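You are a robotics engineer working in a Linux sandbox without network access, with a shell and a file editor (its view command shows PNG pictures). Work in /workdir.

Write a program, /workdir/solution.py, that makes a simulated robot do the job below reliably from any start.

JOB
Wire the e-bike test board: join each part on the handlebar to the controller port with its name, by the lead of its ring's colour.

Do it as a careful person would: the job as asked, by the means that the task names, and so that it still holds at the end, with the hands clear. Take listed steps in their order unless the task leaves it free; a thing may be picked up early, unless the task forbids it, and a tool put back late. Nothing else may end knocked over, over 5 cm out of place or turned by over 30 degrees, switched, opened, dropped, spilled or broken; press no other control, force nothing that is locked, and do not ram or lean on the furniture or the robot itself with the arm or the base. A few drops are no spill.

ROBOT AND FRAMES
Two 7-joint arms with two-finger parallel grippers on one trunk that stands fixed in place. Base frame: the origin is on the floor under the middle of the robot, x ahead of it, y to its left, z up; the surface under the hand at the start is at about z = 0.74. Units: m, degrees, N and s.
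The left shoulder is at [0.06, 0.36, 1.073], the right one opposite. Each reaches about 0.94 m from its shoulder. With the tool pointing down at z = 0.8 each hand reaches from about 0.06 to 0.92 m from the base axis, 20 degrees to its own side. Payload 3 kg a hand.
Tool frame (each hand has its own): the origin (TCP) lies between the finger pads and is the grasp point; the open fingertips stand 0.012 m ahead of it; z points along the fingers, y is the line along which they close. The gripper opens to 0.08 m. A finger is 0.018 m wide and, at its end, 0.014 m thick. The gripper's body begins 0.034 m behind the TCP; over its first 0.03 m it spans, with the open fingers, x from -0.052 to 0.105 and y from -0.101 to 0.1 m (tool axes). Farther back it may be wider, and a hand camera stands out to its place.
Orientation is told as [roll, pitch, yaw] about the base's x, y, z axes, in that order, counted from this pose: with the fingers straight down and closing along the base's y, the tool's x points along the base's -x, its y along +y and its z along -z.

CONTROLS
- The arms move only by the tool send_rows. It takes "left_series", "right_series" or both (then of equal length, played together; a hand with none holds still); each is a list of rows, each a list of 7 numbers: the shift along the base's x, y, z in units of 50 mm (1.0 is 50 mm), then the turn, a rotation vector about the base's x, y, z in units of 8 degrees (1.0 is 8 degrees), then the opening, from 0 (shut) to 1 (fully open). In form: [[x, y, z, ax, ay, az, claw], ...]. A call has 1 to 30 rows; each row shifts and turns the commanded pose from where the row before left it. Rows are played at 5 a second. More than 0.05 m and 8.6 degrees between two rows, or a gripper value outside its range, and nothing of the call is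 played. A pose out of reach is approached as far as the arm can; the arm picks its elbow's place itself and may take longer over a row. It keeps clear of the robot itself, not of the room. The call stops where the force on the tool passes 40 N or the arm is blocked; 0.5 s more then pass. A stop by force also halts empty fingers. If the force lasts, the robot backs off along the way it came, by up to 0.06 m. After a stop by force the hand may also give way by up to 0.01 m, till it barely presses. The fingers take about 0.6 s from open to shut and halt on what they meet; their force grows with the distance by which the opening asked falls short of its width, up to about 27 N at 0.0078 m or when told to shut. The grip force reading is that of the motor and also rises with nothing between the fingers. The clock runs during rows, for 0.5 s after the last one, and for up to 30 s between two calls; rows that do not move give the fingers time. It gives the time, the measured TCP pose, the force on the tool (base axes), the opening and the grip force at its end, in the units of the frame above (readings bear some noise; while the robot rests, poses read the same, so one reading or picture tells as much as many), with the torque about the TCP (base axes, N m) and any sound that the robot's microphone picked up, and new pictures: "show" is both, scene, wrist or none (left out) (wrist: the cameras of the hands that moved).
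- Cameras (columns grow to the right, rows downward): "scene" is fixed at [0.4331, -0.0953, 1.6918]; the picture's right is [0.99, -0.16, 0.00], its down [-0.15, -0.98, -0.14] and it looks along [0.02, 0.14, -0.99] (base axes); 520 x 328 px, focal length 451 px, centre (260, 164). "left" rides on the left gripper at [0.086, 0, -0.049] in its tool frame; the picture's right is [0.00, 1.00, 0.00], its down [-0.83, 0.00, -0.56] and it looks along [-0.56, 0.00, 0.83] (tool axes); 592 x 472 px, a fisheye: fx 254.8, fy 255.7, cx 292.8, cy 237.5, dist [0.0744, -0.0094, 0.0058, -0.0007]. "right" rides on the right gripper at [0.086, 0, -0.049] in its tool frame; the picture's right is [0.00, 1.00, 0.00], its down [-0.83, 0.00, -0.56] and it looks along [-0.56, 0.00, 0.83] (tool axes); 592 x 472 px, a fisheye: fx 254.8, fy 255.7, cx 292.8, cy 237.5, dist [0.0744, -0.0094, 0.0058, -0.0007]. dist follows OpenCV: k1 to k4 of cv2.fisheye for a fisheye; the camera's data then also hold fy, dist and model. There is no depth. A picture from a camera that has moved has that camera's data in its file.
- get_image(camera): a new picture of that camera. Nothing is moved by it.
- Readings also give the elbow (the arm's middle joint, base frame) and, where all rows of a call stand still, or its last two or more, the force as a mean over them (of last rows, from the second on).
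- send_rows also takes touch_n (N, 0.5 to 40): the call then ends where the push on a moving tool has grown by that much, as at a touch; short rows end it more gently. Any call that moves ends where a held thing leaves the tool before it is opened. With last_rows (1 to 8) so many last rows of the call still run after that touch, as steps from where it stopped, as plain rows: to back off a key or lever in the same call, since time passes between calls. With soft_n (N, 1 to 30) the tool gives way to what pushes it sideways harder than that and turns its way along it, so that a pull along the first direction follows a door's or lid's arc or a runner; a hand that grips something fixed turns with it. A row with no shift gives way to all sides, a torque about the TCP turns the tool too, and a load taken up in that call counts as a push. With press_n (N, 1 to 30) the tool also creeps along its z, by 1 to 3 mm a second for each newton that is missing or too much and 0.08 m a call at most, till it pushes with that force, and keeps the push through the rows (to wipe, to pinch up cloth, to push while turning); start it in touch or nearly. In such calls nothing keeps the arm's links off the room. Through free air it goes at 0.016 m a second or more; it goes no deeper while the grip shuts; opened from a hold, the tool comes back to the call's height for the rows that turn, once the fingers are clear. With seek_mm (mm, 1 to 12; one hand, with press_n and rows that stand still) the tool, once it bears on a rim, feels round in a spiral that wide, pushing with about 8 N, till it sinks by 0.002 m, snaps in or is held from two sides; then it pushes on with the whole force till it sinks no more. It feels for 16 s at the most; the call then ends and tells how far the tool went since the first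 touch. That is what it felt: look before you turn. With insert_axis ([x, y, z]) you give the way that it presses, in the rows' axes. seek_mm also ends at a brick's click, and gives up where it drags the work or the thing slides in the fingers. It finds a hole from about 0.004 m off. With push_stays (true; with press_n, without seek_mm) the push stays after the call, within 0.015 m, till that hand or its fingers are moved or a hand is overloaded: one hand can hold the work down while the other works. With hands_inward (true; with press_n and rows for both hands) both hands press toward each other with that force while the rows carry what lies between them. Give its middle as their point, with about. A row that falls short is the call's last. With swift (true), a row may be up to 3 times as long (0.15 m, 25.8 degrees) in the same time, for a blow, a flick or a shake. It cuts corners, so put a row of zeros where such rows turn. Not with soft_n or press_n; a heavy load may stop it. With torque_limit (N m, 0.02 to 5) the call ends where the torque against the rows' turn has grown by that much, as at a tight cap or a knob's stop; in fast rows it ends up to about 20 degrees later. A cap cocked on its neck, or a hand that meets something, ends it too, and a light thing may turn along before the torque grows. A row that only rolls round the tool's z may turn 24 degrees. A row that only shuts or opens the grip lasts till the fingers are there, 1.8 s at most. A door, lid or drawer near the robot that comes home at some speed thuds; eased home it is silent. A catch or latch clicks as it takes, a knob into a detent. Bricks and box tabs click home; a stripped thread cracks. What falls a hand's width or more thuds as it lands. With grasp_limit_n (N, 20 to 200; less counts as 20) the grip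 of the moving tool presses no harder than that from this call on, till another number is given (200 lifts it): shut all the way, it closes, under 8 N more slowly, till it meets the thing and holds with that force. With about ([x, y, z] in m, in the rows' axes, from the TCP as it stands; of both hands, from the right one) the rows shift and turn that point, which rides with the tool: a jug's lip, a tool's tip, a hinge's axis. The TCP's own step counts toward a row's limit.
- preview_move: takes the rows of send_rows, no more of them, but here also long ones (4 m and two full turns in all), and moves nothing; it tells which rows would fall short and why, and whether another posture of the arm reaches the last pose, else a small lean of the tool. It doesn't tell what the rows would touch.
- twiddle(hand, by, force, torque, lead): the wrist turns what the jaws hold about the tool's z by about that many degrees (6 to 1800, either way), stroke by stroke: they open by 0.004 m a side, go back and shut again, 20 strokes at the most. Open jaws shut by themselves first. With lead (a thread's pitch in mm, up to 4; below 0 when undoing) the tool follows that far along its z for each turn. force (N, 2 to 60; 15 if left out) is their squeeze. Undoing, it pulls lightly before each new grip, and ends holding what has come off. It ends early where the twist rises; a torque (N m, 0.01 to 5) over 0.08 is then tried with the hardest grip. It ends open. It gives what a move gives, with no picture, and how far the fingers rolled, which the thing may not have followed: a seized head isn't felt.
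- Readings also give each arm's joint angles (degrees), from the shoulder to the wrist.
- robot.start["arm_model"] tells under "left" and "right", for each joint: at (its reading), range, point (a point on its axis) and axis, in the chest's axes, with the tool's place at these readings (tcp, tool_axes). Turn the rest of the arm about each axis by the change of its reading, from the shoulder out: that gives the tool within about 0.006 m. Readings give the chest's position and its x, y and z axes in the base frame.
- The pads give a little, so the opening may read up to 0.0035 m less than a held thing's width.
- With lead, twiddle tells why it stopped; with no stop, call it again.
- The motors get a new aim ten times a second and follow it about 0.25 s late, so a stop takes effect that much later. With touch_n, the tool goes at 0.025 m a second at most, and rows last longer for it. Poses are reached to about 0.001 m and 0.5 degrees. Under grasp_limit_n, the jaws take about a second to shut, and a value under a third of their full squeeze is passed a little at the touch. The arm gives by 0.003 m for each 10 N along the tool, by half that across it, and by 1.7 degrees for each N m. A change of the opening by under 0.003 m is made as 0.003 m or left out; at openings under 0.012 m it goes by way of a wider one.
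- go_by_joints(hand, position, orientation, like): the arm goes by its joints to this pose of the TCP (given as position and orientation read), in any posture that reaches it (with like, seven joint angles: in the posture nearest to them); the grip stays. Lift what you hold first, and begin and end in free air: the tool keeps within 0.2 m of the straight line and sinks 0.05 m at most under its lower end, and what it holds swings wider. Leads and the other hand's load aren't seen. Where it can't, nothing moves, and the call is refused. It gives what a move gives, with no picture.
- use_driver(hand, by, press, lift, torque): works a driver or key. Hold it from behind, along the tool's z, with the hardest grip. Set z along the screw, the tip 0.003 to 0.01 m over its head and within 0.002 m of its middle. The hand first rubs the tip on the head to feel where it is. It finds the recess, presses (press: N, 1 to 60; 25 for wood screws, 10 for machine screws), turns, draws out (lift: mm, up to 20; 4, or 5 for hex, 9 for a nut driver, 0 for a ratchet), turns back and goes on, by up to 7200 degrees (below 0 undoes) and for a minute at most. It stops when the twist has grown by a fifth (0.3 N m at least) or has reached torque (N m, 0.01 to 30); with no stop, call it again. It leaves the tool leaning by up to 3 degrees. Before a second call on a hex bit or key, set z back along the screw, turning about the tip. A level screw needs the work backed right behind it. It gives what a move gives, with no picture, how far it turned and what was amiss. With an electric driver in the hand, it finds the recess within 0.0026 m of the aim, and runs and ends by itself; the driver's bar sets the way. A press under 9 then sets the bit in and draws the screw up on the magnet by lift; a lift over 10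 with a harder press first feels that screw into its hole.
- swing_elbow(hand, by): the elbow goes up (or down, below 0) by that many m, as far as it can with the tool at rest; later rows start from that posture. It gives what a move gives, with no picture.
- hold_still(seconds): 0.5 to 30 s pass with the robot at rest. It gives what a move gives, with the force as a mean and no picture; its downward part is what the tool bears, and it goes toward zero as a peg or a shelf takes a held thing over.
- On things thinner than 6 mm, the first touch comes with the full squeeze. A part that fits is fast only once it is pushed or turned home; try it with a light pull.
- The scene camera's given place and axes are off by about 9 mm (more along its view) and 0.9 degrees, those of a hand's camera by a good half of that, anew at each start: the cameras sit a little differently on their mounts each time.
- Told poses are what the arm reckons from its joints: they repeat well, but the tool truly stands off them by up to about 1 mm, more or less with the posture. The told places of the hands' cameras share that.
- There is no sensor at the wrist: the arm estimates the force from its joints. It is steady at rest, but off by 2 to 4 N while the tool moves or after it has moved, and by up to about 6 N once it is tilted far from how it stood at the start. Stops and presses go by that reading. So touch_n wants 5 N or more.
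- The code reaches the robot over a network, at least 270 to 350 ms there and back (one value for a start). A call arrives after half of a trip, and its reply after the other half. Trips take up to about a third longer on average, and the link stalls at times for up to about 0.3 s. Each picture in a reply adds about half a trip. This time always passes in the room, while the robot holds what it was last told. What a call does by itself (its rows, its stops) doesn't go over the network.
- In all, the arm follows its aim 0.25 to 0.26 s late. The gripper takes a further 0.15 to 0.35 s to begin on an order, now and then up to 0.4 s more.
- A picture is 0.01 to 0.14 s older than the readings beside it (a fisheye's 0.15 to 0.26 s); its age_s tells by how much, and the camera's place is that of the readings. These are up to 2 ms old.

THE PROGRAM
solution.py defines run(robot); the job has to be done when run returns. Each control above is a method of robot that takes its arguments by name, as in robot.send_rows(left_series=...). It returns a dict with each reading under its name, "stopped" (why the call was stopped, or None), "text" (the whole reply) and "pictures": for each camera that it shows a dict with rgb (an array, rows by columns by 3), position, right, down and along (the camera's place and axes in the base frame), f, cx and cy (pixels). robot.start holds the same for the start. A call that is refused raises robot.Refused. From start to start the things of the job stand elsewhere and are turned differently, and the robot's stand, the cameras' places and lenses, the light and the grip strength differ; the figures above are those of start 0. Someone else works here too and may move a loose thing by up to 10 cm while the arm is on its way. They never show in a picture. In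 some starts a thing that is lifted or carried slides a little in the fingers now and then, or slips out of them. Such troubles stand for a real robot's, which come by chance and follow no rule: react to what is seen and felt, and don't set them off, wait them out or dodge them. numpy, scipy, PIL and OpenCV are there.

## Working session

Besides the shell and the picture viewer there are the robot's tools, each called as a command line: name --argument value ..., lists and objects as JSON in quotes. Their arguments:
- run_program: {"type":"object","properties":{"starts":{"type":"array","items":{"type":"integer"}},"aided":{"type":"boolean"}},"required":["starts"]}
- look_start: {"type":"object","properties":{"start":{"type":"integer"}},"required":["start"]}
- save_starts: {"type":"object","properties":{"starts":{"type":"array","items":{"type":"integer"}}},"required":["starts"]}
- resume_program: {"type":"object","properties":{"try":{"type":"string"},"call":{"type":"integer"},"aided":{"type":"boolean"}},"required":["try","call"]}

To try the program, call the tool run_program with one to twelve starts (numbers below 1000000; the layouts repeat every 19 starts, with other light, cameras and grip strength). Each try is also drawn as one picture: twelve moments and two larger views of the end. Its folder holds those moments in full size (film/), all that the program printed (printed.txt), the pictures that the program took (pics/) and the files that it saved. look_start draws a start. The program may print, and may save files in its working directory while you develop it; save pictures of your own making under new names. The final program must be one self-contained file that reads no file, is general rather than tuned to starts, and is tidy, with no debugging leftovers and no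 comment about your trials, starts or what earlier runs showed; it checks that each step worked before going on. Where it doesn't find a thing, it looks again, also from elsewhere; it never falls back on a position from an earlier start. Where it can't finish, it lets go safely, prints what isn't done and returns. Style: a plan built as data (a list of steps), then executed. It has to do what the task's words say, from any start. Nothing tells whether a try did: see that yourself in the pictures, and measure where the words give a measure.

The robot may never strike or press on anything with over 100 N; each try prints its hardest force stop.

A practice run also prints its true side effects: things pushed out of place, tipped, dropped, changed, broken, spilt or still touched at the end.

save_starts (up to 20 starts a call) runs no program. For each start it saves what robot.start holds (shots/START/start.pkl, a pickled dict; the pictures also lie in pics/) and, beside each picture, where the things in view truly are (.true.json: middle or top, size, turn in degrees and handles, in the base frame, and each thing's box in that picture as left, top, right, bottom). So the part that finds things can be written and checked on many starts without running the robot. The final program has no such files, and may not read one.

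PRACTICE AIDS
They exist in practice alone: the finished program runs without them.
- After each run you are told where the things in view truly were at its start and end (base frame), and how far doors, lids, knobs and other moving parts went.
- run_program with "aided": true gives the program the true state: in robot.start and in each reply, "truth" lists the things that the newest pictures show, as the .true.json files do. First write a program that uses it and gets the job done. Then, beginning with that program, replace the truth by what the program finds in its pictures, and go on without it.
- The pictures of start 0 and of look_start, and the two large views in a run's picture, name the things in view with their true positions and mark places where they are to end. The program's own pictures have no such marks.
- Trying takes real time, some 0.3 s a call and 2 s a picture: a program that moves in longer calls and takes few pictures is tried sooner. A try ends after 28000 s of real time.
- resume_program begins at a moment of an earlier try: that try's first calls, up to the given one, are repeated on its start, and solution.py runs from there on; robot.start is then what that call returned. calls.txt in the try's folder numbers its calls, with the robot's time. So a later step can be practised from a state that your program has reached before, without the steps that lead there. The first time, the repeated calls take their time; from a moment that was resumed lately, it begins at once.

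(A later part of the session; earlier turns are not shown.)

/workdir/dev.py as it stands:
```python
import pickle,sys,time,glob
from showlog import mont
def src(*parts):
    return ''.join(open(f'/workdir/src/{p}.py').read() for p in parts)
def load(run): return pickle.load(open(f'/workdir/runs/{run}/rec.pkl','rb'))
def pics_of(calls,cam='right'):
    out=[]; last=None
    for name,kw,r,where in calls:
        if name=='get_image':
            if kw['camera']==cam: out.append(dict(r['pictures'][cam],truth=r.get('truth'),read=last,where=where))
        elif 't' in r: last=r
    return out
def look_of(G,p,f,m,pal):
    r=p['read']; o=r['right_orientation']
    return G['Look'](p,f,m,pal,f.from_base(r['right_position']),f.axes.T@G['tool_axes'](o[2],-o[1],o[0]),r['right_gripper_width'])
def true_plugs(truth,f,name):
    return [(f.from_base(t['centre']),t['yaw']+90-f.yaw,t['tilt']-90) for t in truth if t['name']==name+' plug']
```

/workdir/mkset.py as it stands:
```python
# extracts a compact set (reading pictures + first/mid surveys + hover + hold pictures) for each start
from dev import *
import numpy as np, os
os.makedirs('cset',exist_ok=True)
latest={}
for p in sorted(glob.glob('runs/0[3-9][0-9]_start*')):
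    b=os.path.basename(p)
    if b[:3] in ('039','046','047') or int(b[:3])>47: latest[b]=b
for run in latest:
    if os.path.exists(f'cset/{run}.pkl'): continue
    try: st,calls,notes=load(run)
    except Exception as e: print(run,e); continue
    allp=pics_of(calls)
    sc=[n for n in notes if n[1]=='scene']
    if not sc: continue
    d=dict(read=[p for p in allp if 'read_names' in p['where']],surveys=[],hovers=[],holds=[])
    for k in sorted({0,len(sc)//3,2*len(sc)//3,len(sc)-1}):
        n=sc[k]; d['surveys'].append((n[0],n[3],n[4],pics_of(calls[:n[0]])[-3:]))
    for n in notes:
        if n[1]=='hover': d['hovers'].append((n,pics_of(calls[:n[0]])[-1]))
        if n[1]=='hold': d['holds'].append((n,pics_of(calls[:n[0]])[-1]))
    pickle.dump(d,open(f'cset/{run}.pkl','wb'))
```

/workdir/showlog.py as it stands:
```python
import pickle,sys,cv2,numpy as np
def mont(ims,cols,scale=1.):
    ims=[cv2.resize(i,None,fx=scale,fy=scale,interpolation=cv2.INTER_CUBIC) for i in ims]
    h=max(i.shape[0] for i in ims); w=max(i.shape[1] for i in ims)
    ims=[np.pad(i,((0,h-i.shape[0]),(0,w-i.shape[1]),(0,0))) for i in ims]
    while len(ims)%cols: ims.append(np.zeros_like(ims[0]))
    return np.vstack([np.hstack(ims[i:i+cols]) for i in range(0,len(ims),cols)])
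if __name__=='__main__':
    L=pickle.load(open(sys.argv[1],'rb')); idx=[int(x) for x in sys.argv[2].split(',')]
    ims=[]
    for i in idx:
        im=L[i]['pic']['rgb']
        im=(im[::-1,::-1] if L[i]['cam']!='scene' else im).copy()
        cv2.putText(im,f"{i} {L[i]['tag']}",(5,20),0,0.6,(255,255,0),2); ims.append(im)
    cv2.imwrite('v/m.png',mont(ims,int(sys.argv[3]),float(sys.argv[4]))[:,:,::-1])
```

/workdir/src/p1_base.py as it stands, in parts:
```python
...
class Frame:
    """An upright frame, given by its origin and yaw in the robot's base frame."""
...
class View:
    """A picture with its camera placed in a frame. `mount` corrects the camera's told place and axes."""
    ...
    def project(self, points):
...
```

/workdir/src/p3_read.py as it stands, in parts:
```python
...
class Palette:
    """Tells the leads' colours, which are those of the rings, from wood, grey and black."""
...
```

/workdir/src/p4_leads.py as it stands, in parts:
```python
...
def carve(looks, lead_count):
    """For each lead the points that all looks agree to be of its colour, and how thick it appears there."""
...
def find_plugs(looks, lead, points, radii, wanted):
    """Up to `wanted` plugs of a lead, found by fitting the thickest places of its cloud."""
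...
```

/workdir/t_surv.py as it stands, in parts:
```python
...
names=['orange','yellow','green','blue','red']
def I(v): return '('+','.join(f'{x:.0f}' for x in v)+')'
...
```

run_program --starts '[320,321,322,323,324,325,327,328,329,330]' --aided true

```text
start 320: the program ran to its end; ended at 1087 s after 460 calls; force stops 0; side effects: none; picture: runs/057_start320/film.png
truly, at the start (base frame, m): orange lead middle [0.447, -0.027, 0.743]; orange plug middle [0.321, 0.098, 0.746], turned 45.0 degrees; orange plug middle [0.573, -0.153, 0.746], turned -135.0 degrees; yellow lead middle [0.489, 0.081, 0.743]; yellow plug middle [0.361, 0.204, 0.746], turned 46.0 degrees; yellow plug middle [0.616, -0.042, 0.746], turned -134.0 degrees; green lead middle [0.379, -0.031, 0.743]; green plug middle [0.253, 0.094, 0.746], turned 45.0 degrees; green plug middle [0.505, -0.157, 0.746], turned -135.0 degrees; blue lead middle [0.44, 0.023, 0.743]; blue plug middle [0.314, 0.148, 0.746], turned 45.0 degrees; blue plug middle [0.566, -0.103, 0.746], turned -135.0 degrees; red lead middle [0.546, -0.014, 0.743]; red plug middle [0.407, 0.097, 0.746], turned 51.0 degrees; red plug middle [0.685, -0.125, 0.746], turned -129.0 degrees
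truly, at the end (base frame, m): orange lead middle [0.401, 0.124, 0.8]; orange plug middle [0.43, 0.253, 0.835], turned -45.0 degrees; orange plug middle [0.499, 0.11, 0.78], turned -45.0 degrees; yellow lead middle [0.433, 0.087, 0.794]; yellow plug middle [0.497, 0.186, 0.835], turned -45.0 degrees; yellow plug middle [0.471, 0.138, 0.78], turned -45.0 degrees; green lead middle [0.547, -0.002, 0.794]; green plug middle [0.564, 0.119, 0.835], turned -45.0 degrees; green plug middle [0.584, 0.025, 0.78], turned -45.0 degrees; blue lead middle [0.533, -0.009, 0.791]; blue plug middle [0.527, 0.082, 0.78], turned 135.0 degrees; blue plug middle [0.631, 0.051, 0.835], turned 136.0 degrees; red lead middle [0.57, -0.046, 0.793]; red plug middle [0.698, -0.016, 0.835], turned -45.0 degrees; red plug middle [0.556, 0.054, 0.78], turned -45.0 degrees
DROP bring t 210 0.08
Setback with the orange lead (bring): the plug slipped out of the fingers.
DROP bring t 274 0.07
Setback with the blue lead (bring): the plug slipped out of the fingers.
DROP push_home t 344 0.06
Setback with the orange lead (plug_in): the plug slipped out of the fingers.
Setback with the yellow lead (take): the plug is no longer where it was seen.
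All five leads are wired.
real s 1680 cpu 103 sim 1086.9

start 321: the program ran to its end; ended at 1092 s after 478 calls; force stops 0; side effects: none; picture: runs/057_start321/film.png
truly, at the start (base frame, m): orange lead middle [0.529, -0.122, 0.744]; orange plug middle [0.4, 0.0, 0.746], turned 46.0 degrees; orange plug middle [0.644, -0.253, 0.746], turned -147.0 degrees; yellow lead middle [0.587, -0.008, 0.743]; yellow plug middle [0.465, 0.122, 0.746], turned 43.0 degrees; yellow plug middle [0.709, -0.137, 0.746], turned -137.0 degrees; green lead middle [0.472, -0.09, 0.744]; green plug middle [0.349, 0.034, 0.746], turned 39.0 degrees; green plug middle [0.589, -0.218, 0.747], turned -148.0 degrees; blue lead middle [0.497, -0.061, 0.743]; blue plug middle [0.369, 0.062, 0.746], turned 46.0 degrees; blue plug middle [0.626, -0.184, 0.746], turned -134.0 degrees; red lead middle [0.571, -0.064, 0.743]; red plug middle [0.439, 0.055, 0.746], turned 48.0 degrees; red plug middle [0.703, -0.182, 0.746], turned -132.0 degrees
truly, at the end (base frame, m): orange lead middle [0.464, 0.07, 0.795]; orange plug middle [0.5, 0.182, 0.835], turned 135.0 degrees; orange plug middle [0.57, 0.039, 0.78], turned 135.0 degrees; yellow lead middle [0.502, 0.017, 0.797]; yellow plug middle [0.568, 0.115, 0.835], turned -45.0 degrees; yellow plug middle [0.541, 0.068, 0.78], turned -45.0 degrees; green lead middle [0.569, -0.032, 0.818]; green plug middle [0.635, 0.048, 0.835], turned -45.0 degrees; green plug middle [0.654, -0.045, 0.78], turned 135.0 degrees; blue lead middle [0.603, -0.072, 0.776]; blue plug middle [0.598, 0.011, 0.78], turned -45.0 degrees; blue plug middle [0.702, -0.019, 0.835], turned -45.0 degrees; red lead middle [0.641, -0.117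, 0.791]; red plug middle [0.769, -0.086, 0.835], turned -45.0 degrees; red plug middle [0.626, -0.017, 0.78], turned -45.0 degrees
DROP lay_tail t 67 0.36
Setback with the green lead (lay_tail): the plug slipped out of the fingers.
DROP bring t 488 0.14
Setback with the green lead (bring): the plug slipped out of the fingers.
DROP carry_over t 540 0.38
Setback with the green lead (carry_over): the plug slipped out of the fingers.
All five leads are wired.
real s 1659 cpu 95 sim 1092.3

start 322: the program ran to its end; ended at 935 s after 414 calls; force stops 0; side effects: none; picture: runs/057_start322/film.png
truly, at the start (base frame, m): orange lead middle [0.544, -0.14, 0.743]; orange plug middle [0.42, -0.013, 0.746], turned 44.0 degrees; orange plug middle [0.669, -0.267, 0.746], turned -136.0 degrees; yellow lead middle [0.62, -0.066, 0.743]; yellow plug middle [0.494, 0.06, 0.746], turned 42.0 degrees; yellow plug middle [0.745, -0.191, 0.746], turned -135.0 degrees; green lead middle [0.467, -0.099, 0.743]; green plug middle [0.34, 0.026, 0.746], turned 45.0 degrees; green plug middle [0.593, -0.224, 0.746], turned -135.0 degrees; blue lead middle [0.508, -0.06, 0.743]; blue plug middle [0.384, 0.066, 0.746], turned 45.0 degrees; blue plug middle [0.633, -0.187, 0.746], turned -135.0 degrees; red lead middle [0.577, 0.0, 0.743]; red plug middle [0.449, 0.123, 0.746], turned 46.0 degrees; red plug middle [0.704, -0.124, 0.746], turned -134.0 degrees
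truly, at the end (base frame, m): orange lead middle [0.48, 0.047, 0.807]; orange plug middle [0.5, 0.182, 0.835], turned -45.0 degrees; orange plug middle [0.57, 0.039, 0.78], turned -45.0 degrees; yellow lead middle [0.516, 0.01, 0.807]; yellow plug middle [0.568, 0.115, 0.835], turned 135.0 degrees; yellow plug middle [0.541, 0.068, 0.78], turned 135.0 degrees; green lead middle [0.618, -0.074, 0.796]; green plug middle [0.635, 0.048, 0.835], turned -45.0 degrees; green plug middle [0.655, -0.045, 0.78], turned -45.0 degrees; blue lead middle [0.596, -0.074, 0.786]; blue plug middle [0.702, -0.019, 0.835], turned -45.0 degrees; blue plug middle [0.598, 0.011, 0.78], turned -45.0 degrees; red lead middle [0.64, -0.117, 0.794]; red plug middle [0.769, -0.086, 0.835], turned -45.0 degrees; red plug middle [0.626, -0.017, 0.78], turned -45.0 degrees
DROP lay_tail t 456 0.14
Setback with the yellow lead (lay_tail): the plug slipped out of the fingers.
DROP lay_tail t 509 0.35
Setback with the yellow lead (lay_tail): the plug slipped out of the fingers.
DROP swing_in t 779 0.1
Setback with the red lead (swing_in): the plug slipped out of the fingers.
All five leads are wired.
real s 1448 cpu 75 sim 935.1

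start 323: the program ran to its end; ended at 1554 s after 673 calls; force stops 0; side effects: none; picture: runs/057_start323/film.png
truly, at the start (base frame, m): orange lead middle [0.502, -0.077, 0.743]; orange plug middle [0.378, 0.05, 0.746], turned 44.0 degrees; orange plug middle [0.626, -0.204, 0.746], turned -136.0 degrees; yellow lead middle [0.543, 0.039, 0.743]; yellow plug middle [0.42, 0.168, 0.746], turned 43.0 degrees; yellow plug middle [0.665, -0.09, 0.746], turned -137.0 degrees; green lead middle [0.43, -0.043, 0.743]; green plug middle [0.314, 0.092, 0.746], turned 40.0 degrees; green plug middle [0.545, -0.178, 0.746], turned -140.0 degrees; blue lead middle [0.475, -0.013, 0.743]; blue plug middle [0.349, 0.113, 0.746], turned 45.0 degrees; blue plug middle [0.601, -0.138, 0.746], turned -135.0 degrees; red lead middle [0.545, -0.037, 0.743]; red plug middle [0.416, 0.086, 0.746], turned 47.0 degrees; red plug middle [0.674, -0.159, 0.746], turned -133.0 degrees
truly, at the end (base frame, m): orange lead middle [0.433, 0.09, 0.799]; orange plug middle [0.534, 0.075, 0.78], turned -45.0 degrees; orange plug middle [0.465, 0.218, 0.835], turned -44.0 degrees; yellow lead middle [0.472, 0.051, 0.792]; yellow plug middle [0.532, 0.15, 0.835], turned -45.0 degrees; yellow plug middle [0.506, 0.103, 0.779], turned -18.0 degrees; green lead middle [0.554, -0.028, 0.803]; green plug middle [0.599, 0.083, 0.835], turned -45.0 degrees; green plug middle [0.619, -0.01, 0.779], turned -45.0 degrees; blue lead middle [0.565, -0.044, 0.788]; blue plug middle [0.563, 0.046, 0.78], turned -45.0 degrees; blue plug middle [0.666, 0.016, 0.834], turned -45.0 degrees; red lead middle [0.607, -0.084, 0.793]; red plug middle [0.734, -0.051, 0.835], turned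 -45.0 degrees; red plug middle [0.591, 0.017, 0.78], turned -41.0 degrees
DROP bring t 135 0.15
Setback with the green lead (bring): the plug slipped out of the fingers.
Setback with the green lead (take): the plug is no longer where it was seen.
DROP draw_out t 215 0.22
Setback with the orange lead (draw_out): the plug slipped out of the fingers.
Setback with the green lead (take): the plug is no longer where it was seen.
DROP bring t 306 0.13
Setback with the orange lead (bring): the plug slipped out of the fingers.
Setback with the blue lead (plug_in): the plug did not snap in.
Setback with the yellow lead (plug_in): the plug did not snap in.
All five leads are wired.
real s 2285 cpu 139 sim 1553.8

start 324: the program ran to its end; ended at 969 s after 426 calls; force stops 0; side effects: none; picture: runs/057_start324/film.png
truly, at the start (base frame, m): orange lead middle [0.447, -0.027, 0.743]; orange plug middle [0.321, 0.098, 0.746], turned 45.0 degrees; orange plug middle [0.573, -0.153, 0.746], turned -135.0 degrees; yellow lead middle [0.494, 0.065, 0.743]; yellow plug middle [0.368, 0.19, 0.746], turned 45.0 degrees; yellow plug middle [0.62, -0.06, 0.746], turned -135.0 degrees; green lead middle [0.477, -0.109, 0.743]; green plug middle [0.345, 0.01, 0.746], turned 48.0 degrees; green plug middle [0.608, -0.229, 0.746], turned -132.0 degrees; blue lead middle [0.44, 0.023, 0.743]; blue plug middle [0.314, 0.148, 0.746], turned 45.0 degrees; blue plug middle [0.566, -0.103, 0.746], turned -135.0 degrees; red lead middle [0.507, 0.0, 0.743]; red plug middle [0.38, 0.125, 0.746], turned 45.0 degrees; red plug middle [0.633, -0.124, 0.746], turned -135.0 degrees
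truly, at the end (base frame, m): orange lead middle [0.393, 0.134, 0.799]; orange plug middle [0.43, 0.253, 0.835], turned 135.0 degrees; orange plug middle [0.499, 0.11, 0.78], turned 135.0 degrees; yellow lead middle [0.435, 0.086, 0.794]; yellow plug middle [0.471, 0.138, 0.78], turned -45.0 degrees; yellow plug middle [0.497, 0.186, 0.834], turned -46.0 degrees; green lead middle [0.545, -0.003, 0.795]; green plug middle [0.564, 0.119, 0.835], turned -45.0 degrees; green plug middle [0.584, 0.025, 0.78], turned -45.0 degrees; blue lead middle [0.525, -0.004, 0.787]; blue plug middle [0.631, 0.051, 0.835], turned -45.0 degrees; blue plug middle [0.527, 0.082, 0.78], turned -45.0 degrees; red lead middle [0.569, -0.046, 0.794]; red plug middle [0.698, -0.016, 0.835], turned -45.0 degrees; red plug middle [0.556, 0.054, 0.78], turned -45.0 degrees
DROP lay_tail t 190 0.37
Setback with the orange lead (lay_tail): the plug slipped out of the fingers.
DROP bring t 342 0.15
Setback with the blue lead (bring): the plug slipped out of the fingers.
DROP bring t 620 0.13
Setback with the yellow lead (bring): the plug slipped out of the fingers.
All five leads are wired.
real s 1475 cpu 76 sim 969.1

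start 325: the program ran to its end; ended at 1163 s after 525 calls; force stops 0; side effects: eb yellow lead a on the floor; eb yellow lead b on the floor; picture: runs/057_start325/film.png
truly, at the start (base frame, m): orange lead middle [0.574, -0.065, 0.745]; orange plug middle [0.507, 0.099, 0.747], turned 22.0 degrees; orange plug middle [0.665, -0.217, 0.746], turned -142.0 degrees; yellow lead middle [0.554, 0.011, 0.744]; yellow plug middle [0.432, 0.14, 0.746], turned 41.0 degrees; yellow plug middle [0.664, -0.126, 0.747], turned -150.0 degrees; green lead middle [0.466, -0.101, 0.743]; green plug middle [0.336, 0.021, 0.746], turned 47.0 degrees; green plug middle [0.595, -0.223, 0.746], turned -133.0 degrees; blue lead middle [0.467, -0.01, 0.743]; blue plug middle [0.341, 0.115, 0.746], turned 45.0 degrees; blue plug middle [0.594, -0.135, 0.746], turned -135.0 degrees; red lead middle [0.6, -0.062, 0.743]; red plug middle [0.455, 0.037, 0.746], turned 50.0 degrees; red plug middle [0.743, -0.165, 0.746], turned -132.0 degrees
truly, at the end (base frame, m): orange lead middle [0.445, 0.083, 0.809]; orange plug middle [0.465, 0.218, 0.835], turned -45.0 degrees; orange plug middle [0.534, 0.075, 0.78], turned -45.0 degrees; yellow lead middle [0.468, -0.335, 0.006]; yellow plug middle [0.596, -0.327, 0.007], turned 67.0 degrees; yellow plug middle [0.509, -0.424, 0.007], turned 69.0 degrees; green lead middle [0.58, -0.038, 0.796]; green plug middle [0.599, 0.083, 0.835], turned -45.0 degrees; green plug middle [0.619, -0.01, 0.78], turned -45.0 degrees; blue lead middle [0.559, -0.038, 0.786]; blue plug middle [0.667, 0.016, 0.835], turned -45.0 degrees; blue plug middle [0.563, 0.046, 0.78], turned -45.0 degrees; red lead middle [0.605,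 -0.082, 0.794]; red plug middle [0.734, -0.051, 0.835], turned -45.0 degrees; red plug middle [0.591, 0.018, 0.78], turned -45.0 degrees
DROP bring t 397 0.13
Setback with the blue lead (bring): the plug slipped out of the fingers.
DROP push_home t 660 0.11
Setback with the yellow lead (plug_in): the plug slipped out of the fingers.
DROP lay_tail t 712 0.36
Setback with the yellow lead (lay_tail): the plug slipped out of the fingers.
Setback with the yellow lead (take): no plug of it lies where the hand can take it.
Setback with the yellow lead (take): no plug of it lies where the hand can take it.
Setback with the yellow lead (take): no plug of it lies where the hand can take it.
Setback with the yellow lead (take): no plug of it lies where the hand can take it.
Not done: the leads yellow.
real s 1732 cpu 98 sim 1162.3

start 327: the program ran to its end; ended at 1592 s after 680 calls; force stops 0; side effects: none; picture: runs/057_start327/film.png
truly, at the start (base frame, m): orange lead middle [0.553, -0.062, 0.743]; orange plug middle [0.428, 0.063, 0.746], turned 45.0 degrees; orange plug middle [0.679, -0.188, 0.746], turned -135.0 degrees; yellow lead middle [0.574, 0.039, 0.744]; yellow plug middle [0.459, 0.162, 0.746], turned 58.0 degrees; yellow plug middle [0.591, -0.121, 0.747], turned 165.0 degrees; green lead middle [0.495, -0.077, 0.743]; green plug middle [0.369, 0.049, 0.746], turned 45.0 degrees; green plug middle [0.621, -0.202, 0.746], turned -135.0 degrees; blue lead middle [0.546, -0.013, 0.743]; blue plug middle [0.42, 0.113, 0.746], turned 45.0 degrees; blue plug middle [0.672, -0.138, 0.746], turned -135.0 degrees; red lead middle [0.654, -0.021, 0.743]; red plug middle [0.541, 0.116, 0.747], turned 36.0 degrees; red plug middle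 [0.782, -0.144, 0.746], turned -130.0 degrees
truly, at the end (base frame, m): orange lead middle [0.542, 0.087, 0.809]; orange plug middle [0.536, 0.218, 0.835], turned -46.0 degrees; orange plug middle [0.605, 0.075, 0.78], turned -45.0 degrees; yellow lead middle [0.543, 0.053, 0.786]; yellow plug middle [0.577, 0.103, 0.78], turned -45.0 degrees; yellow plug middle [0.603, 0.15, 0.835], turned -45.0 degrees; green lead middle [0.618, -0.017, 0.785]; green plug middle [0.67, 0.083, 0.835], turned -45.0 degrees; green plug middle [0.69, -0.01, 0.78], turned -40.0 degrees; blue lead middle [0.642, -0.037, 0.774]; blue plug middle [0.737, 0.016, 0.835], turned -45.0 degrees; blue plug middle [0.633, 0.046, 0.78], turned -45.0 degrees; red lead middle [0.727, -0.065, 0.795]; red plug middle [0.662, 0.018, 0.78], turned 135.0 degrees; red plug middle [0.804, -0.051, 0.835], turned 134.0 degrees
DROP bring t 83 0.08
Setback with the green lead (bring): the plug slipped out of the fingers.
Setback with the blue lead (take): the plug is no longer where it was seen.
Setback with the blue lead (take): the plug is no longer where it was seen.
Setback with the orange lead (take): the plug is no longer where it was seen.
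Setback with the orange lead (take): the plug is no longer where it was seen.
Setback with the orange lead (take): the plug is no longer where it was seen.
DROP lay_tail t 617 0.34
Setback with the green lead (lay_tail): the plug slipped out of the fingers.
DROP bring t 684 0.07
Setback with the yellow lead (bring): the plug slipped out of the fingers.
Setback with the green lead (take): no plug of it lies where the hand can take it.
All five leads are wired.
real s 2441 cpu 180 sim 1592.2

start 328: the program ran to its end; ended at 1083 s after 470 calls; force stops 0; side effects: none; picture: runs/057_start328/film.png
truly, at the start (base frame, m): orange lead middle [0.521, -0.075, 0.744]; orange plug middle [0.375, 0.024, 0.746], turned 48.0 degrees; orange plug middle [0.674, -0.165, 0.746], turned -122.0 degrees; yellow lead middle [0.546, 0.006, 0.744]; yellow plug middle [0.397, 0.102, 0.746], turned 68.0 degrees; yellow plug middle [0.679, -0.112, 0.746], turned -133.0 degrees; green lead middle [0.397, -0.021, 0.743]; green plug middle [0.273, 0.106, 0.746], turned 44.0 degrees; green plug middle [0.521, -0.148, 0.746], turned -136.0 degrees; blue lead middle [0.466, -0.012, 0.743]; blue plug middle [0.334, 0.107, 0.747], turned 51.0 degrees; blue plug middle [0.587, -0.142, 0.747], turned -138.0 degrees; red lead middle [0.489, 0.05, 0.743]; red plug middle [0.382, 0.192, 0.746], turned 39.0 degrees; red plug middle [0.597, -0.091, 0.746], turned -143.0 degrees
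truly, at the end (base frame, m): orange lead middle [0.399, 0.124, 0.799]; orange plug middle [0.499, 0.11, 0.78], turned -45.0 degrees; orange plug middle [0.43, 0.253, 0.835], turned -45.0 degrees; yellow lead middle [0.432, 0.087, 0.794]; yellow plug middle [0.497, 0.186, 0.835], turned -45.0 degrees; yellow plug middle [0.471, 0.138, 0.78], turned -45.0 degrees; green lead middle [0.549, -0.004, 0.801]; green plug middle [0.584, 0.025, 0.78], turned -47.0 degrees; green plug middle [0.564, 0.119, 0.835], turned -44.0 degrees; blue lead middle [0.525, -0.004, 0.787]; blue plug middle [0.631, 0.051, 0.835], turned -45.0 degrees; blue plug middle [0.527, 0.082, 0.78], turned -45.0 degrees; red lead middle [0.57, -0.047, 0.795]; red plug middle [0.699, -0.016, 0.835], turned -45.0 degrees; red plug middle [0.556, 0.053, 0.78], turned -45.0 degrees
DROP lay_tail t 74 0.14
Setback with the green lead (lay_tail): the plug slipped out of the fingers.
DROP push_home t 146 0.05
Setback with the orange lead (plug_in): the plug slipped out of the fingers.
DROP bring t 474 0.13
Setback with the yellow lead (bring): the plug slipped out of the fingers.
All five leads are wired.
real s 1677 cpu 99 sim 1082.6

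start 329: the program ran to its end; ended at 978 s after 430 calls; force stops 0; side effects: none; picture: runs/057_start329/film.png
truly, at the start (base frame, m): orange lead middle [0.522, -0.062, 0.745]; orange plug middle [0.487, 0.108, 0.747], turned 4.0 degrees; orange plug middle [0.617, -0.206, 0.746], turned -135.0 degrees; yellow lead middle [0.488, 0.075, 0.743]; yellow plug middle [0.356, 0.195, 0.746], turned 47.0 degrees; yellow plug middle [0.618, -0.045, 0.746], turned -133.0 degrees; green lead middle [0.395, -0.034, 0.743]; green plug middle [0.273, 0.096, 0.746], turned 43.0 degrees; green plug middle [0.517, -0.164, 0.746], turned -137.0 degrees; blue lead middle [0.425, 0.015, 0.743]; blue plug middle [0.29, 0.13, 0.746], turned 49.0 degrees; blue plug middle [0.561, -0.099, 0.746], turned -130.0 degrees; red lead middle [0.5, -0.012, 0.743]; red plug middle [0.375, 0.114, 0.746], turned 45.0 degrees; red plug middle [0.625, -0.138, 0.746], turned -135.0 degrees
truly, at the end (base frame, m): orange lead middle [0.401, 0.124, 0.8]; orange plug middle [0.43, 0.253, 0.835], turned -45.0 degrees; orange plug middle [0.499, 0.11, 0.78], turned -45.0 degrees; yellow lead middle [0.431, 0.087, 0.799]; yellow plug middle [0.497, 0.186, 0.835], turned -45.0 degrees; yellow plug middle [0.471, 0.138, 0.78], turned -45.0 degrees; green lead middle [0.546, -0.003, 0.796]; green plug middle [0.564, 0.119, 0.835], turned -45.0 degrees; green plug middle [0.584, 0.025, 0.78], turned -45.0 degrees; blue lead middle [0.529, -0.006, 0.79]; blue plug middle [0.527, 0.082, 0.78], turned 134.0 degrees; blue plug middle [0.631, 0.051, 0.835], turned 134.0 degrees; red lead middle [0.57, -0.046, 0.794]; red plug middle [0.698, -0.016, 0.835], turned -45.0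 degrees; red plug middle [0.556, 0.054, 0.78], turned -45.0 degrees
DROP lay_tail t 191 0.37
Setback with the orange lead (lay_tail): the plug slipped out of the fingers.
DROP lay_tail t 365 0.36
Setback with the blue lead (lay_tail): the plug slipped out of the fingers.
DROP push_home t 487 0.11
Setback with the blue lead (plug_in): the plug slipped out of the fingers.
All five leads are wired.
real s 1531 cpu 78 sim 978.1

start 330: the program ran to its end; ended at 1350 s after 572 calls; force stops 0; side effects: none; picture: runs/057_start330/film.png
truly, at the start (base frame, m): orange lead middle [0.732, -0.111, 0.743]; orange plug middle [0.578, -0.022, 0.746], turned 57.0 degrees; orange plug middle [0.887, -0.197, 0.746], turned -120.0 degrees; yellow lead middle [0.66, 0.032, 0.743]; yellow plug middle [0.538, 0.161, 0.746], turned 44.0 degrees; yellow plug middle [0.784, -0.095, 0.746], turned -135.0 degrees; green lead middle [0.633, -0.108, 0.743]; green plug middle [0.5, 0.011, 0.746], turned 48.0 degrees; green plug middle [0.764, -0.227, 0.746], turned -132.0 degrees; blue lead middle [0.595, -0.017, 0.745]; blue plug middle [0.464, 0.103, 0.746], turned 48.0 degrees; blue plug middle [0.719, -0.144, 0.747], turned -137.0 degrees; red lead middle [0.718, -0.006, 0.743]; red plug middle [0.592, 0.119, 0.746], turned 46.0 degrees; red plug middle [0.843, -0.134, 0.746], turned -135.0 degrees
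truly, at the end (base frame, m): orange lead middle [0.58, 0.086, 0.8]; orange plug middle [0.607, 0.218, 0.835], turned -45.0 degrees; orange plug middle [0.676, 0.075, 0.78], turned -45.0 degrees; yellow lead middle [0.61, 0.05, 0.799]; yellow plug middle [0.674, 0.15, 0.835], turned -45.0 degrees; yellow plug middle [0.648, 0.103, 0.78], turned -45.0 degrees; green lead middle [0.717, -0.021, 0.804]; green plug middle [0.741, 0.083, 0.835], turned 135.0 degrees; green plug middle [0.76, -0.01, 0.779], turned 135.0 degrees; blue lead middle [0.709, -0.037, 0.776]; blue plug middle [0.704, 0.046, 0.78], turned -45.0 degrees; blue plug middle [0.808, 0.016, 0.835], turned -44.0 degrees; red lead middle [0.747, -0.082, 0.793]; red plug middle [0.875, -0.051, 0.835], turned -44.0 degrees; red plug middle [0.732, 0.018, 0.78], turned -45.0 degrees
DROP lay_tail t 75 0.14
Setback with the green lead (lay_tail): the plug slipped out of the fingers.
DROP bring t 200 0.14
Setback with the green lead (bring): the plug slipped out of the fingers.
DROP bring t 273 0.13
Setback with the green lead (bring): the plug slipped out of the fingers.
Setback with the orange lead (take): a finger came down on something.
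Setback with the orange lead (take): a finger came down on something.
Setback with the green lead (take): no plug of it lies where the hand can take it.
All five leads are wired.
real s 1987 cpu 144 sim 1349.9
```

```bash
cd /workdir; cat > sb.py <<'E'
# lines round each failed step
from tl import *
import subprocess
for run in sys.argv[2:]:
    L=subprocess.run(['python','tl.py',run],capture_output=True,text=True).stdout.splitlines(); print(run)
    for k,l in enumerate(L):
        if 'hover' in l and sys.argv[1]=='hover':
            import re
            s=float(re.search(r'fit \(.*?\)(-?[0-9.]+)',l).group(1))
            if s<0.45 or (k+1<len(L) and re.match(r'\s+#\d+ sv \d+\s*$',L[k+1])): print('  ',L[k-1].strip()[:170]); print('    ',l.strip()[:150])
E
python sb.py hover 057_start320 057_start323 057_start327; python tl.py 057_start323 | grep -B3 -A1 'seek' | grep -v '^--' | grep -B3 -A3 'seek.*) *[0-9]*s$' | cut -c1-140 | head -40
```

```text
057_start320
   #176 sv 22022  found (-54,-55,6,173,0)0.94 (-23,-62,38,-15,51)0.50 true (-54,-55,7,172,0) (297,-110,6,-3,0)
     #178 hover pinch (-22,-63,51,5,15) o25 c1.8 fit (-25,-65,36,-5,51)0.14 true (-54,-55,7,172,0)
057_start323
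   #49 sv 22122  found (332,-169,6,2,0)0.86 true (336,-167,9,2,0)
     #51 hover sq (326,-169,16,2,28) o22 c0.0 fit (333,-166,6,2,-1)0.82 true (336,-167,9,2,0)
   #69 t154 take (2, 28.0) green
     #71 hover pinch (62,-41,29,86,0) o54 c3.9 fit (55,-35,10,-39,42)0.79 true (60,-38,19,-161,-42)
   #98 t233 take (2, 28.0) green
     #100 hover pinch (59,-41,25,96,0) o65 c9.1 fit (53,-35,10,168,-24)0.78 true (60,-38,19,-160,-42)
   #109 t262 take (0, 20.0) orange
     #111 hover sq (380,-125,16,-1,20) o22 c0.0 fit (388,-122,6,-1,-1)0.84 true (390,-123,9,-1,0)
057_start327
   #19 t30 take (2, 20.0) green
     #21 hover sq (160,-198,16,-0,20) o22 c0.0 fit (166,-200,6,-0,-1)0.67 true (166,-198,6,-0,0)
   #75 sv 22212  found (257,-110,6,4,0)0.71 true (256,-111,10,3,-15)
     #77 hover sq (251,-111,16,4,28) o22 c0.0 fit (267,-111,6,6,-2)0.55 true (256,-111,10,3,-15)
   #86 t208 take (3, 28.0) blue
     #88 hover sq (245,-111,16,3,28) o22 c0.7 fit (267,-111,6,7,-1)0.51 true (256,-111,10,3,-15)
   #161 sv 12212  found (195,-146,6,11,0)0.79 true (195,-147,9,12,-11)
     #163 hover sq (190,-147,16,11,28) o22 c0.0 fit (203,-146,6,12,-2)0.74 true (195,-147,9,12,-11)
   #172 t422 take (0, 28.0) orange
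     #174 hover sq (184,-148,16,11,28) o22 c0.8 fit (203,-146,6,11,-2)0.71 true (195,-147,9,12,-11)
   #183 t453 take (0, 28.0) orange
     #185 hover sq (192,-147,16,11,28) o22 c1.5 fit (203,-146,6,12,-2)0.75 true (195,-147,9,12,-11)
   #257 t637 take (1, 20.0) yellow
     #259 hover sq (143,-149,16,-26,20) o22 c0.1 fit (149,-153,6,-27,-0)0.93 true (149,-152,7,-27,0)
```

```bash
cd /workdir; python - <<'E'
from dev import *
import cv2,numpy as np
st,calls,notes=load('057_start323'); ps=pics_of(calls)[-3:]
print([(t['name'],t['centre'],t['yaw'],t['tilt']) for t in ps[-1]['truth'] if t['name']=='yellow plug'])
cv2.imwrite('v/m.png',mont([p['rgb'][::-1,::-1][40:400,60:540] for p in ps[1:]],2,1.5)[:,:,::-1])
E
```

```text
[('yellow plug', [0.532, 0.15, 0.835], -45.0, 90), ('yellow plug', [0.506, 0.103, 0.779], -18.0, 92)]
```

View /workdir/v/m.png

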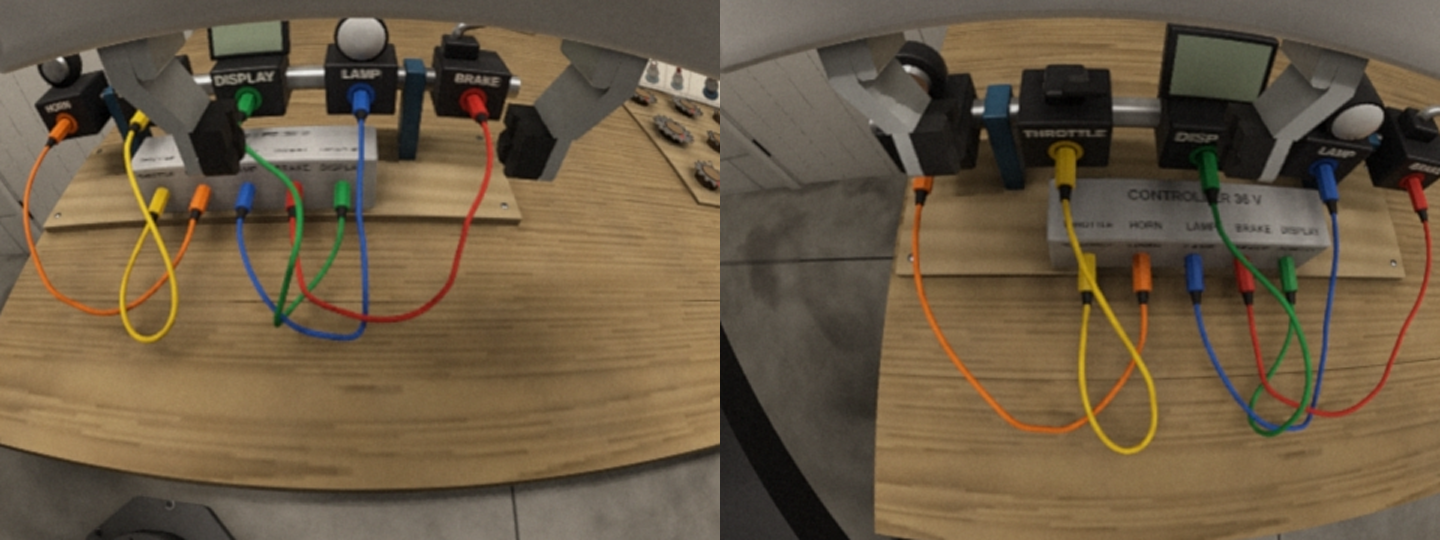

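```bash
cd /workdir; python mkset.py; cat > st9.py <<'E'
from dev import *
import numpy as np
G={}; exec(src('p1_base'),G)
o=[]
for fn in sorted(glob.glob('cset/*.pkl')):
    d=pickle.load(open(fn,'rb')); i,fr,m,_=d['surveys'][0]
    k=((fr[0][:2]-(0.5717,0.0563))/0.035355).round(); t=np.r_[np.array((0.5717,0.0563))+k*0.035355,0.74]
    e=(fr[0]-t)@G['Frame'](t,-45).axes*1e3; o.append(np.r_[e,fr[1]+45])
    if np.abs(e).max()>1.8: print(fn[5:-4],e.round(1),round(fr[1]+45,2),(m[:3]*1e3).round(1),np.degrees(m[3:]).round(2))
o=np.array(o); print(len(o),o.mean(0).round(2),o.std(0).round(2))
E
python st9.py; python tl.py 057_start323 | grep 'seek\|hold\|pressed' | cut -c1-110
cat > ex10.py <<'E'
from t_surv import *
import cv2
ims=[]
for run,i,lead in [('057_start327',75,3),('057_start327',161,0)]:
    st,calls,notes=load(run); n=[n for n in notes if n[1]=='scene' and n[0]==i][0]
    f=Frame(*n[3]); m=n[4]; ps=pics_of(calls[:i+2]); pal=Palette([View(p,f,m) for p in ps if 'read_names' in p['where']])
    hv=ps[-1]; ps=ps[-4:-1]; looks=[look_of(G,p,f,m,pal) for p in ps]
    pts,rad=carve(looks,5)[lead]; orig=G['on_table']
    def spy(looks,p):
        q=orig(looks,p); print('   ',I(np.r_[p.centre*1e3,p.heading,p.pitch]),'%.2f'%p.score,'->',I(np.r_[q.centre*1e3,q.heading,q.pitch]),'%.2f'%q.score); return q
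    G['on_table']=spy; find_plugs(looks,lead,pts,rad*(pts[:,0]>0.15),1); G['on_table']=orig
    c=max(true_plugs(ps[0]['truth'],f,names[lead]),key=lambda t:t[0][0])[0]
    for p,r in zip(ps+[hv],(30,30,30,70)):
        x,y=View(p,f,m).project(c).round().astype(int); im=np.pad(p['rgb'],((99,99),(99,99),(0,0)))
        ims.append(cv2.resize(im[y+99-r:y+99+r,x+99-r:x+99+r][::-1,::-1],(240,240)))
cv2.imwrite('v/m.png',mont(ims,4,1)[:,:,::-1])
E
python ex10.py
```

```text
039_start106 [ 2.7 -0.1 -0.3] 0.06 [-4.7  2.  -2.6] [-0.21  0.17  0.19]
039_start99 [2.1 1.1 0.5] -0.03 [-5.6 -1.   1.4] [ 0.31 -0.37 -0.12]
046_start203 [ 2.   0.1 -0.3] -0.03 [-3.7 -0.  -1.5] [-0.55  0.21  0.09]
046_start207 [ 3.2  0.1 -0.1] -0.09 [-3.2  0.7 11. ] [-0.65 -0.15  0.02]
047_start214 [2.1 0.2 0.1] 0.03 [ -3.4   1.2 -10.2] [-0.18 -0.04  0.32]
047_start217 [2.  0.6 0.3] 0.02 [-0.2  0.2 -6.7] [-0.   -0.03  0.03]
055_start218 [1.9 0.1 0.2] -0.03 [-0.1  2.  -7.7] [-0.   -0.11  0.16]
055_start307 [2.2 1.3 0.1] -0.05 [-1.7 -8.4 -0.8] [-0.29 -0.46  0.37]
48 [ 0.71  0.35 -0.05  0.01] [1.07 0.61 0.51 0.07]
  #33 hold (5.6,9.0,p0) unseen true (0.3,9.9,6.3) p3
  t7.2  #36 seek 4 end-want (2.1,-1.2,-1.1) SNAP 2s
  #148 hold (6.3,9.0,p-0) unseen true (-0.9,9.8,5.8) p4
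  t5.9  #151 seek 2 end-want (0.7,-3.2,-3.2) NO 2s
  #155 hold (6.3,9.0,p-0) unseen true (0.3,8.8,6.3) p7
  t4.4  #158 seek 2 end-want (0.1,-2.4,-1.8) NO 2s
  #162 hold (6.3,9.0,p0) unseen true (-0.5,8.5,7.3) p6
  t4.1  #165 seek 2 end-want (0.5,-1.8,-1.4) NO 2s
  #220 hold (6.6,9.4,p-0) unseen true (-0.2,10.0,7.7) p3
  t6.8  #223 seek 0 end-want (0.4,-4.5,-2.7) NO 2s
  #227 hold (6.6,9.4,p-0) unseen true (-0.5,9.5,7.6) p6
  t5.4  #230 seek 0 end-want (0.2,-3.6,-2.3) NO 2s
  #234 hold (6.6,9.4,p0) unseen true (-0.0,9.1,7.5) p7
  t5.2  #237 seek 0 end-want (0.1,-2.4,-2.6) NO 2s
  #275 hold (6.0,8.8,p0) seen (9.6,p0) true (-0.7,9.8,7.5) p0
  t5.6  #278 seek 2 end-want (0.2,-0.4,-0.1) SNAP 2s
  #317 hold (5.4,10.0,p0) unseen true (-0.0,9.1,8.5) p1
  t5.6  #320 seek 8 end-want (-0.0,-0.5,-1.1) SNAP 2s
  #349 hold (6.3,9.1,p0) seen (11.0,p1) true (0.7,4.5,8.7) p2
  t2.0  #352 seek 0 end-want (-0.2,4.6,-0.2) SNAP 2s
  #392 hold (5.4,9.4,p0) seen (9.9,p-1) true (-0.2,9.6,7.1) p0
  t7.5  #395 seek 6 end-want (0.4,-1.6,0.3) SNAP 2s
  #422 hold (4.5,9.1,p0) seen (9.8,p0) true (-0.3,9.5,7.4) p0
  t6.5  #425 seek 1 end-want (0.5,-0.7,0.3) SNAP 2s
  #446 hold (6.3,10.1,p0) unseen true (-0.2,10.6,8.7) p0
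  t7.2  #449 seek 5 end-want (0.0,-1.3,0.0) SNAP 2s
  #476 hold (5.2,8.5,p0) seen (11.1,p8) true (-0.2,9.4,8.6) p10
  t5.8  #479 seek 3 end-want (-0.1,-1.7,-1.0) NO 2s
  #483 hold (3.6,11.1,p0) unseen true (-0.5,7.4,9.0) p4
  t5.3  #486 seek 3 end-want (-0.2,-1.0,-2.2) NO 2s
  #490 hold (3.6,11.1,p0) unseen true (-0.1,5.3,8.7) p6
  t4.0  #493 seek 3 end-want (-0.1,4.5,-0.7) SNAP 2s
  #515 hold (5.8,9.6,p0) unseen true (0.1,10.3,8.3) p0
  t7.3  #518 seek 9 end-want (-0.3,-0.2,0.7) SNAP 2s
  #560 hold (5.9,9.5,p-0) seen (9.1,p-4) true (-0.9,9.9,7.0) p0
  t5.5  #563 seek 7 end-want (0.0,-0.1,0.0) SNAP 2s
   pressed 5 [0.2 2.1 1.3]
   pressed 6 [0.1 2.2 1.1]
   pressed 7 [0.2 2.1 1.3]
   pressed 8 [-0.2  2.2  1.1]
   pressed 9 [0.  2.  1.2]
   pressed 2 [0.1 5.5 1.2]
   pressed 5 [0.2 2.3 1.3]
   pressed 6 [0.2 2.1 1.1]
   pressed 7 [0.1 2.2 1.2]
   pressed 8 [-0.1  2.3  0.9]
   pressed 9 [0.1 2.2 1.2]
    (256,-111,8,6,-16) 0.85 -> (257,-110,6,4,0) 0.72
    (258,-111,9,187,29) 0.36 -> (256,-110,6,182,0) 0.26
    (256,-111,8,6,-15) 0.85 -> (257,-110,6,4,0) 0.71
    (195,-146,7,11,-9) 0.80 -> (195,-146,6,11,0) 0.79
    (195,-146,8,190,11) 0.37 -> (195,-146,6,190,0) 0.37
    (195,-146,7,11,-9) 0.80 -> (195,-146,6,11,0) 0.79
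```

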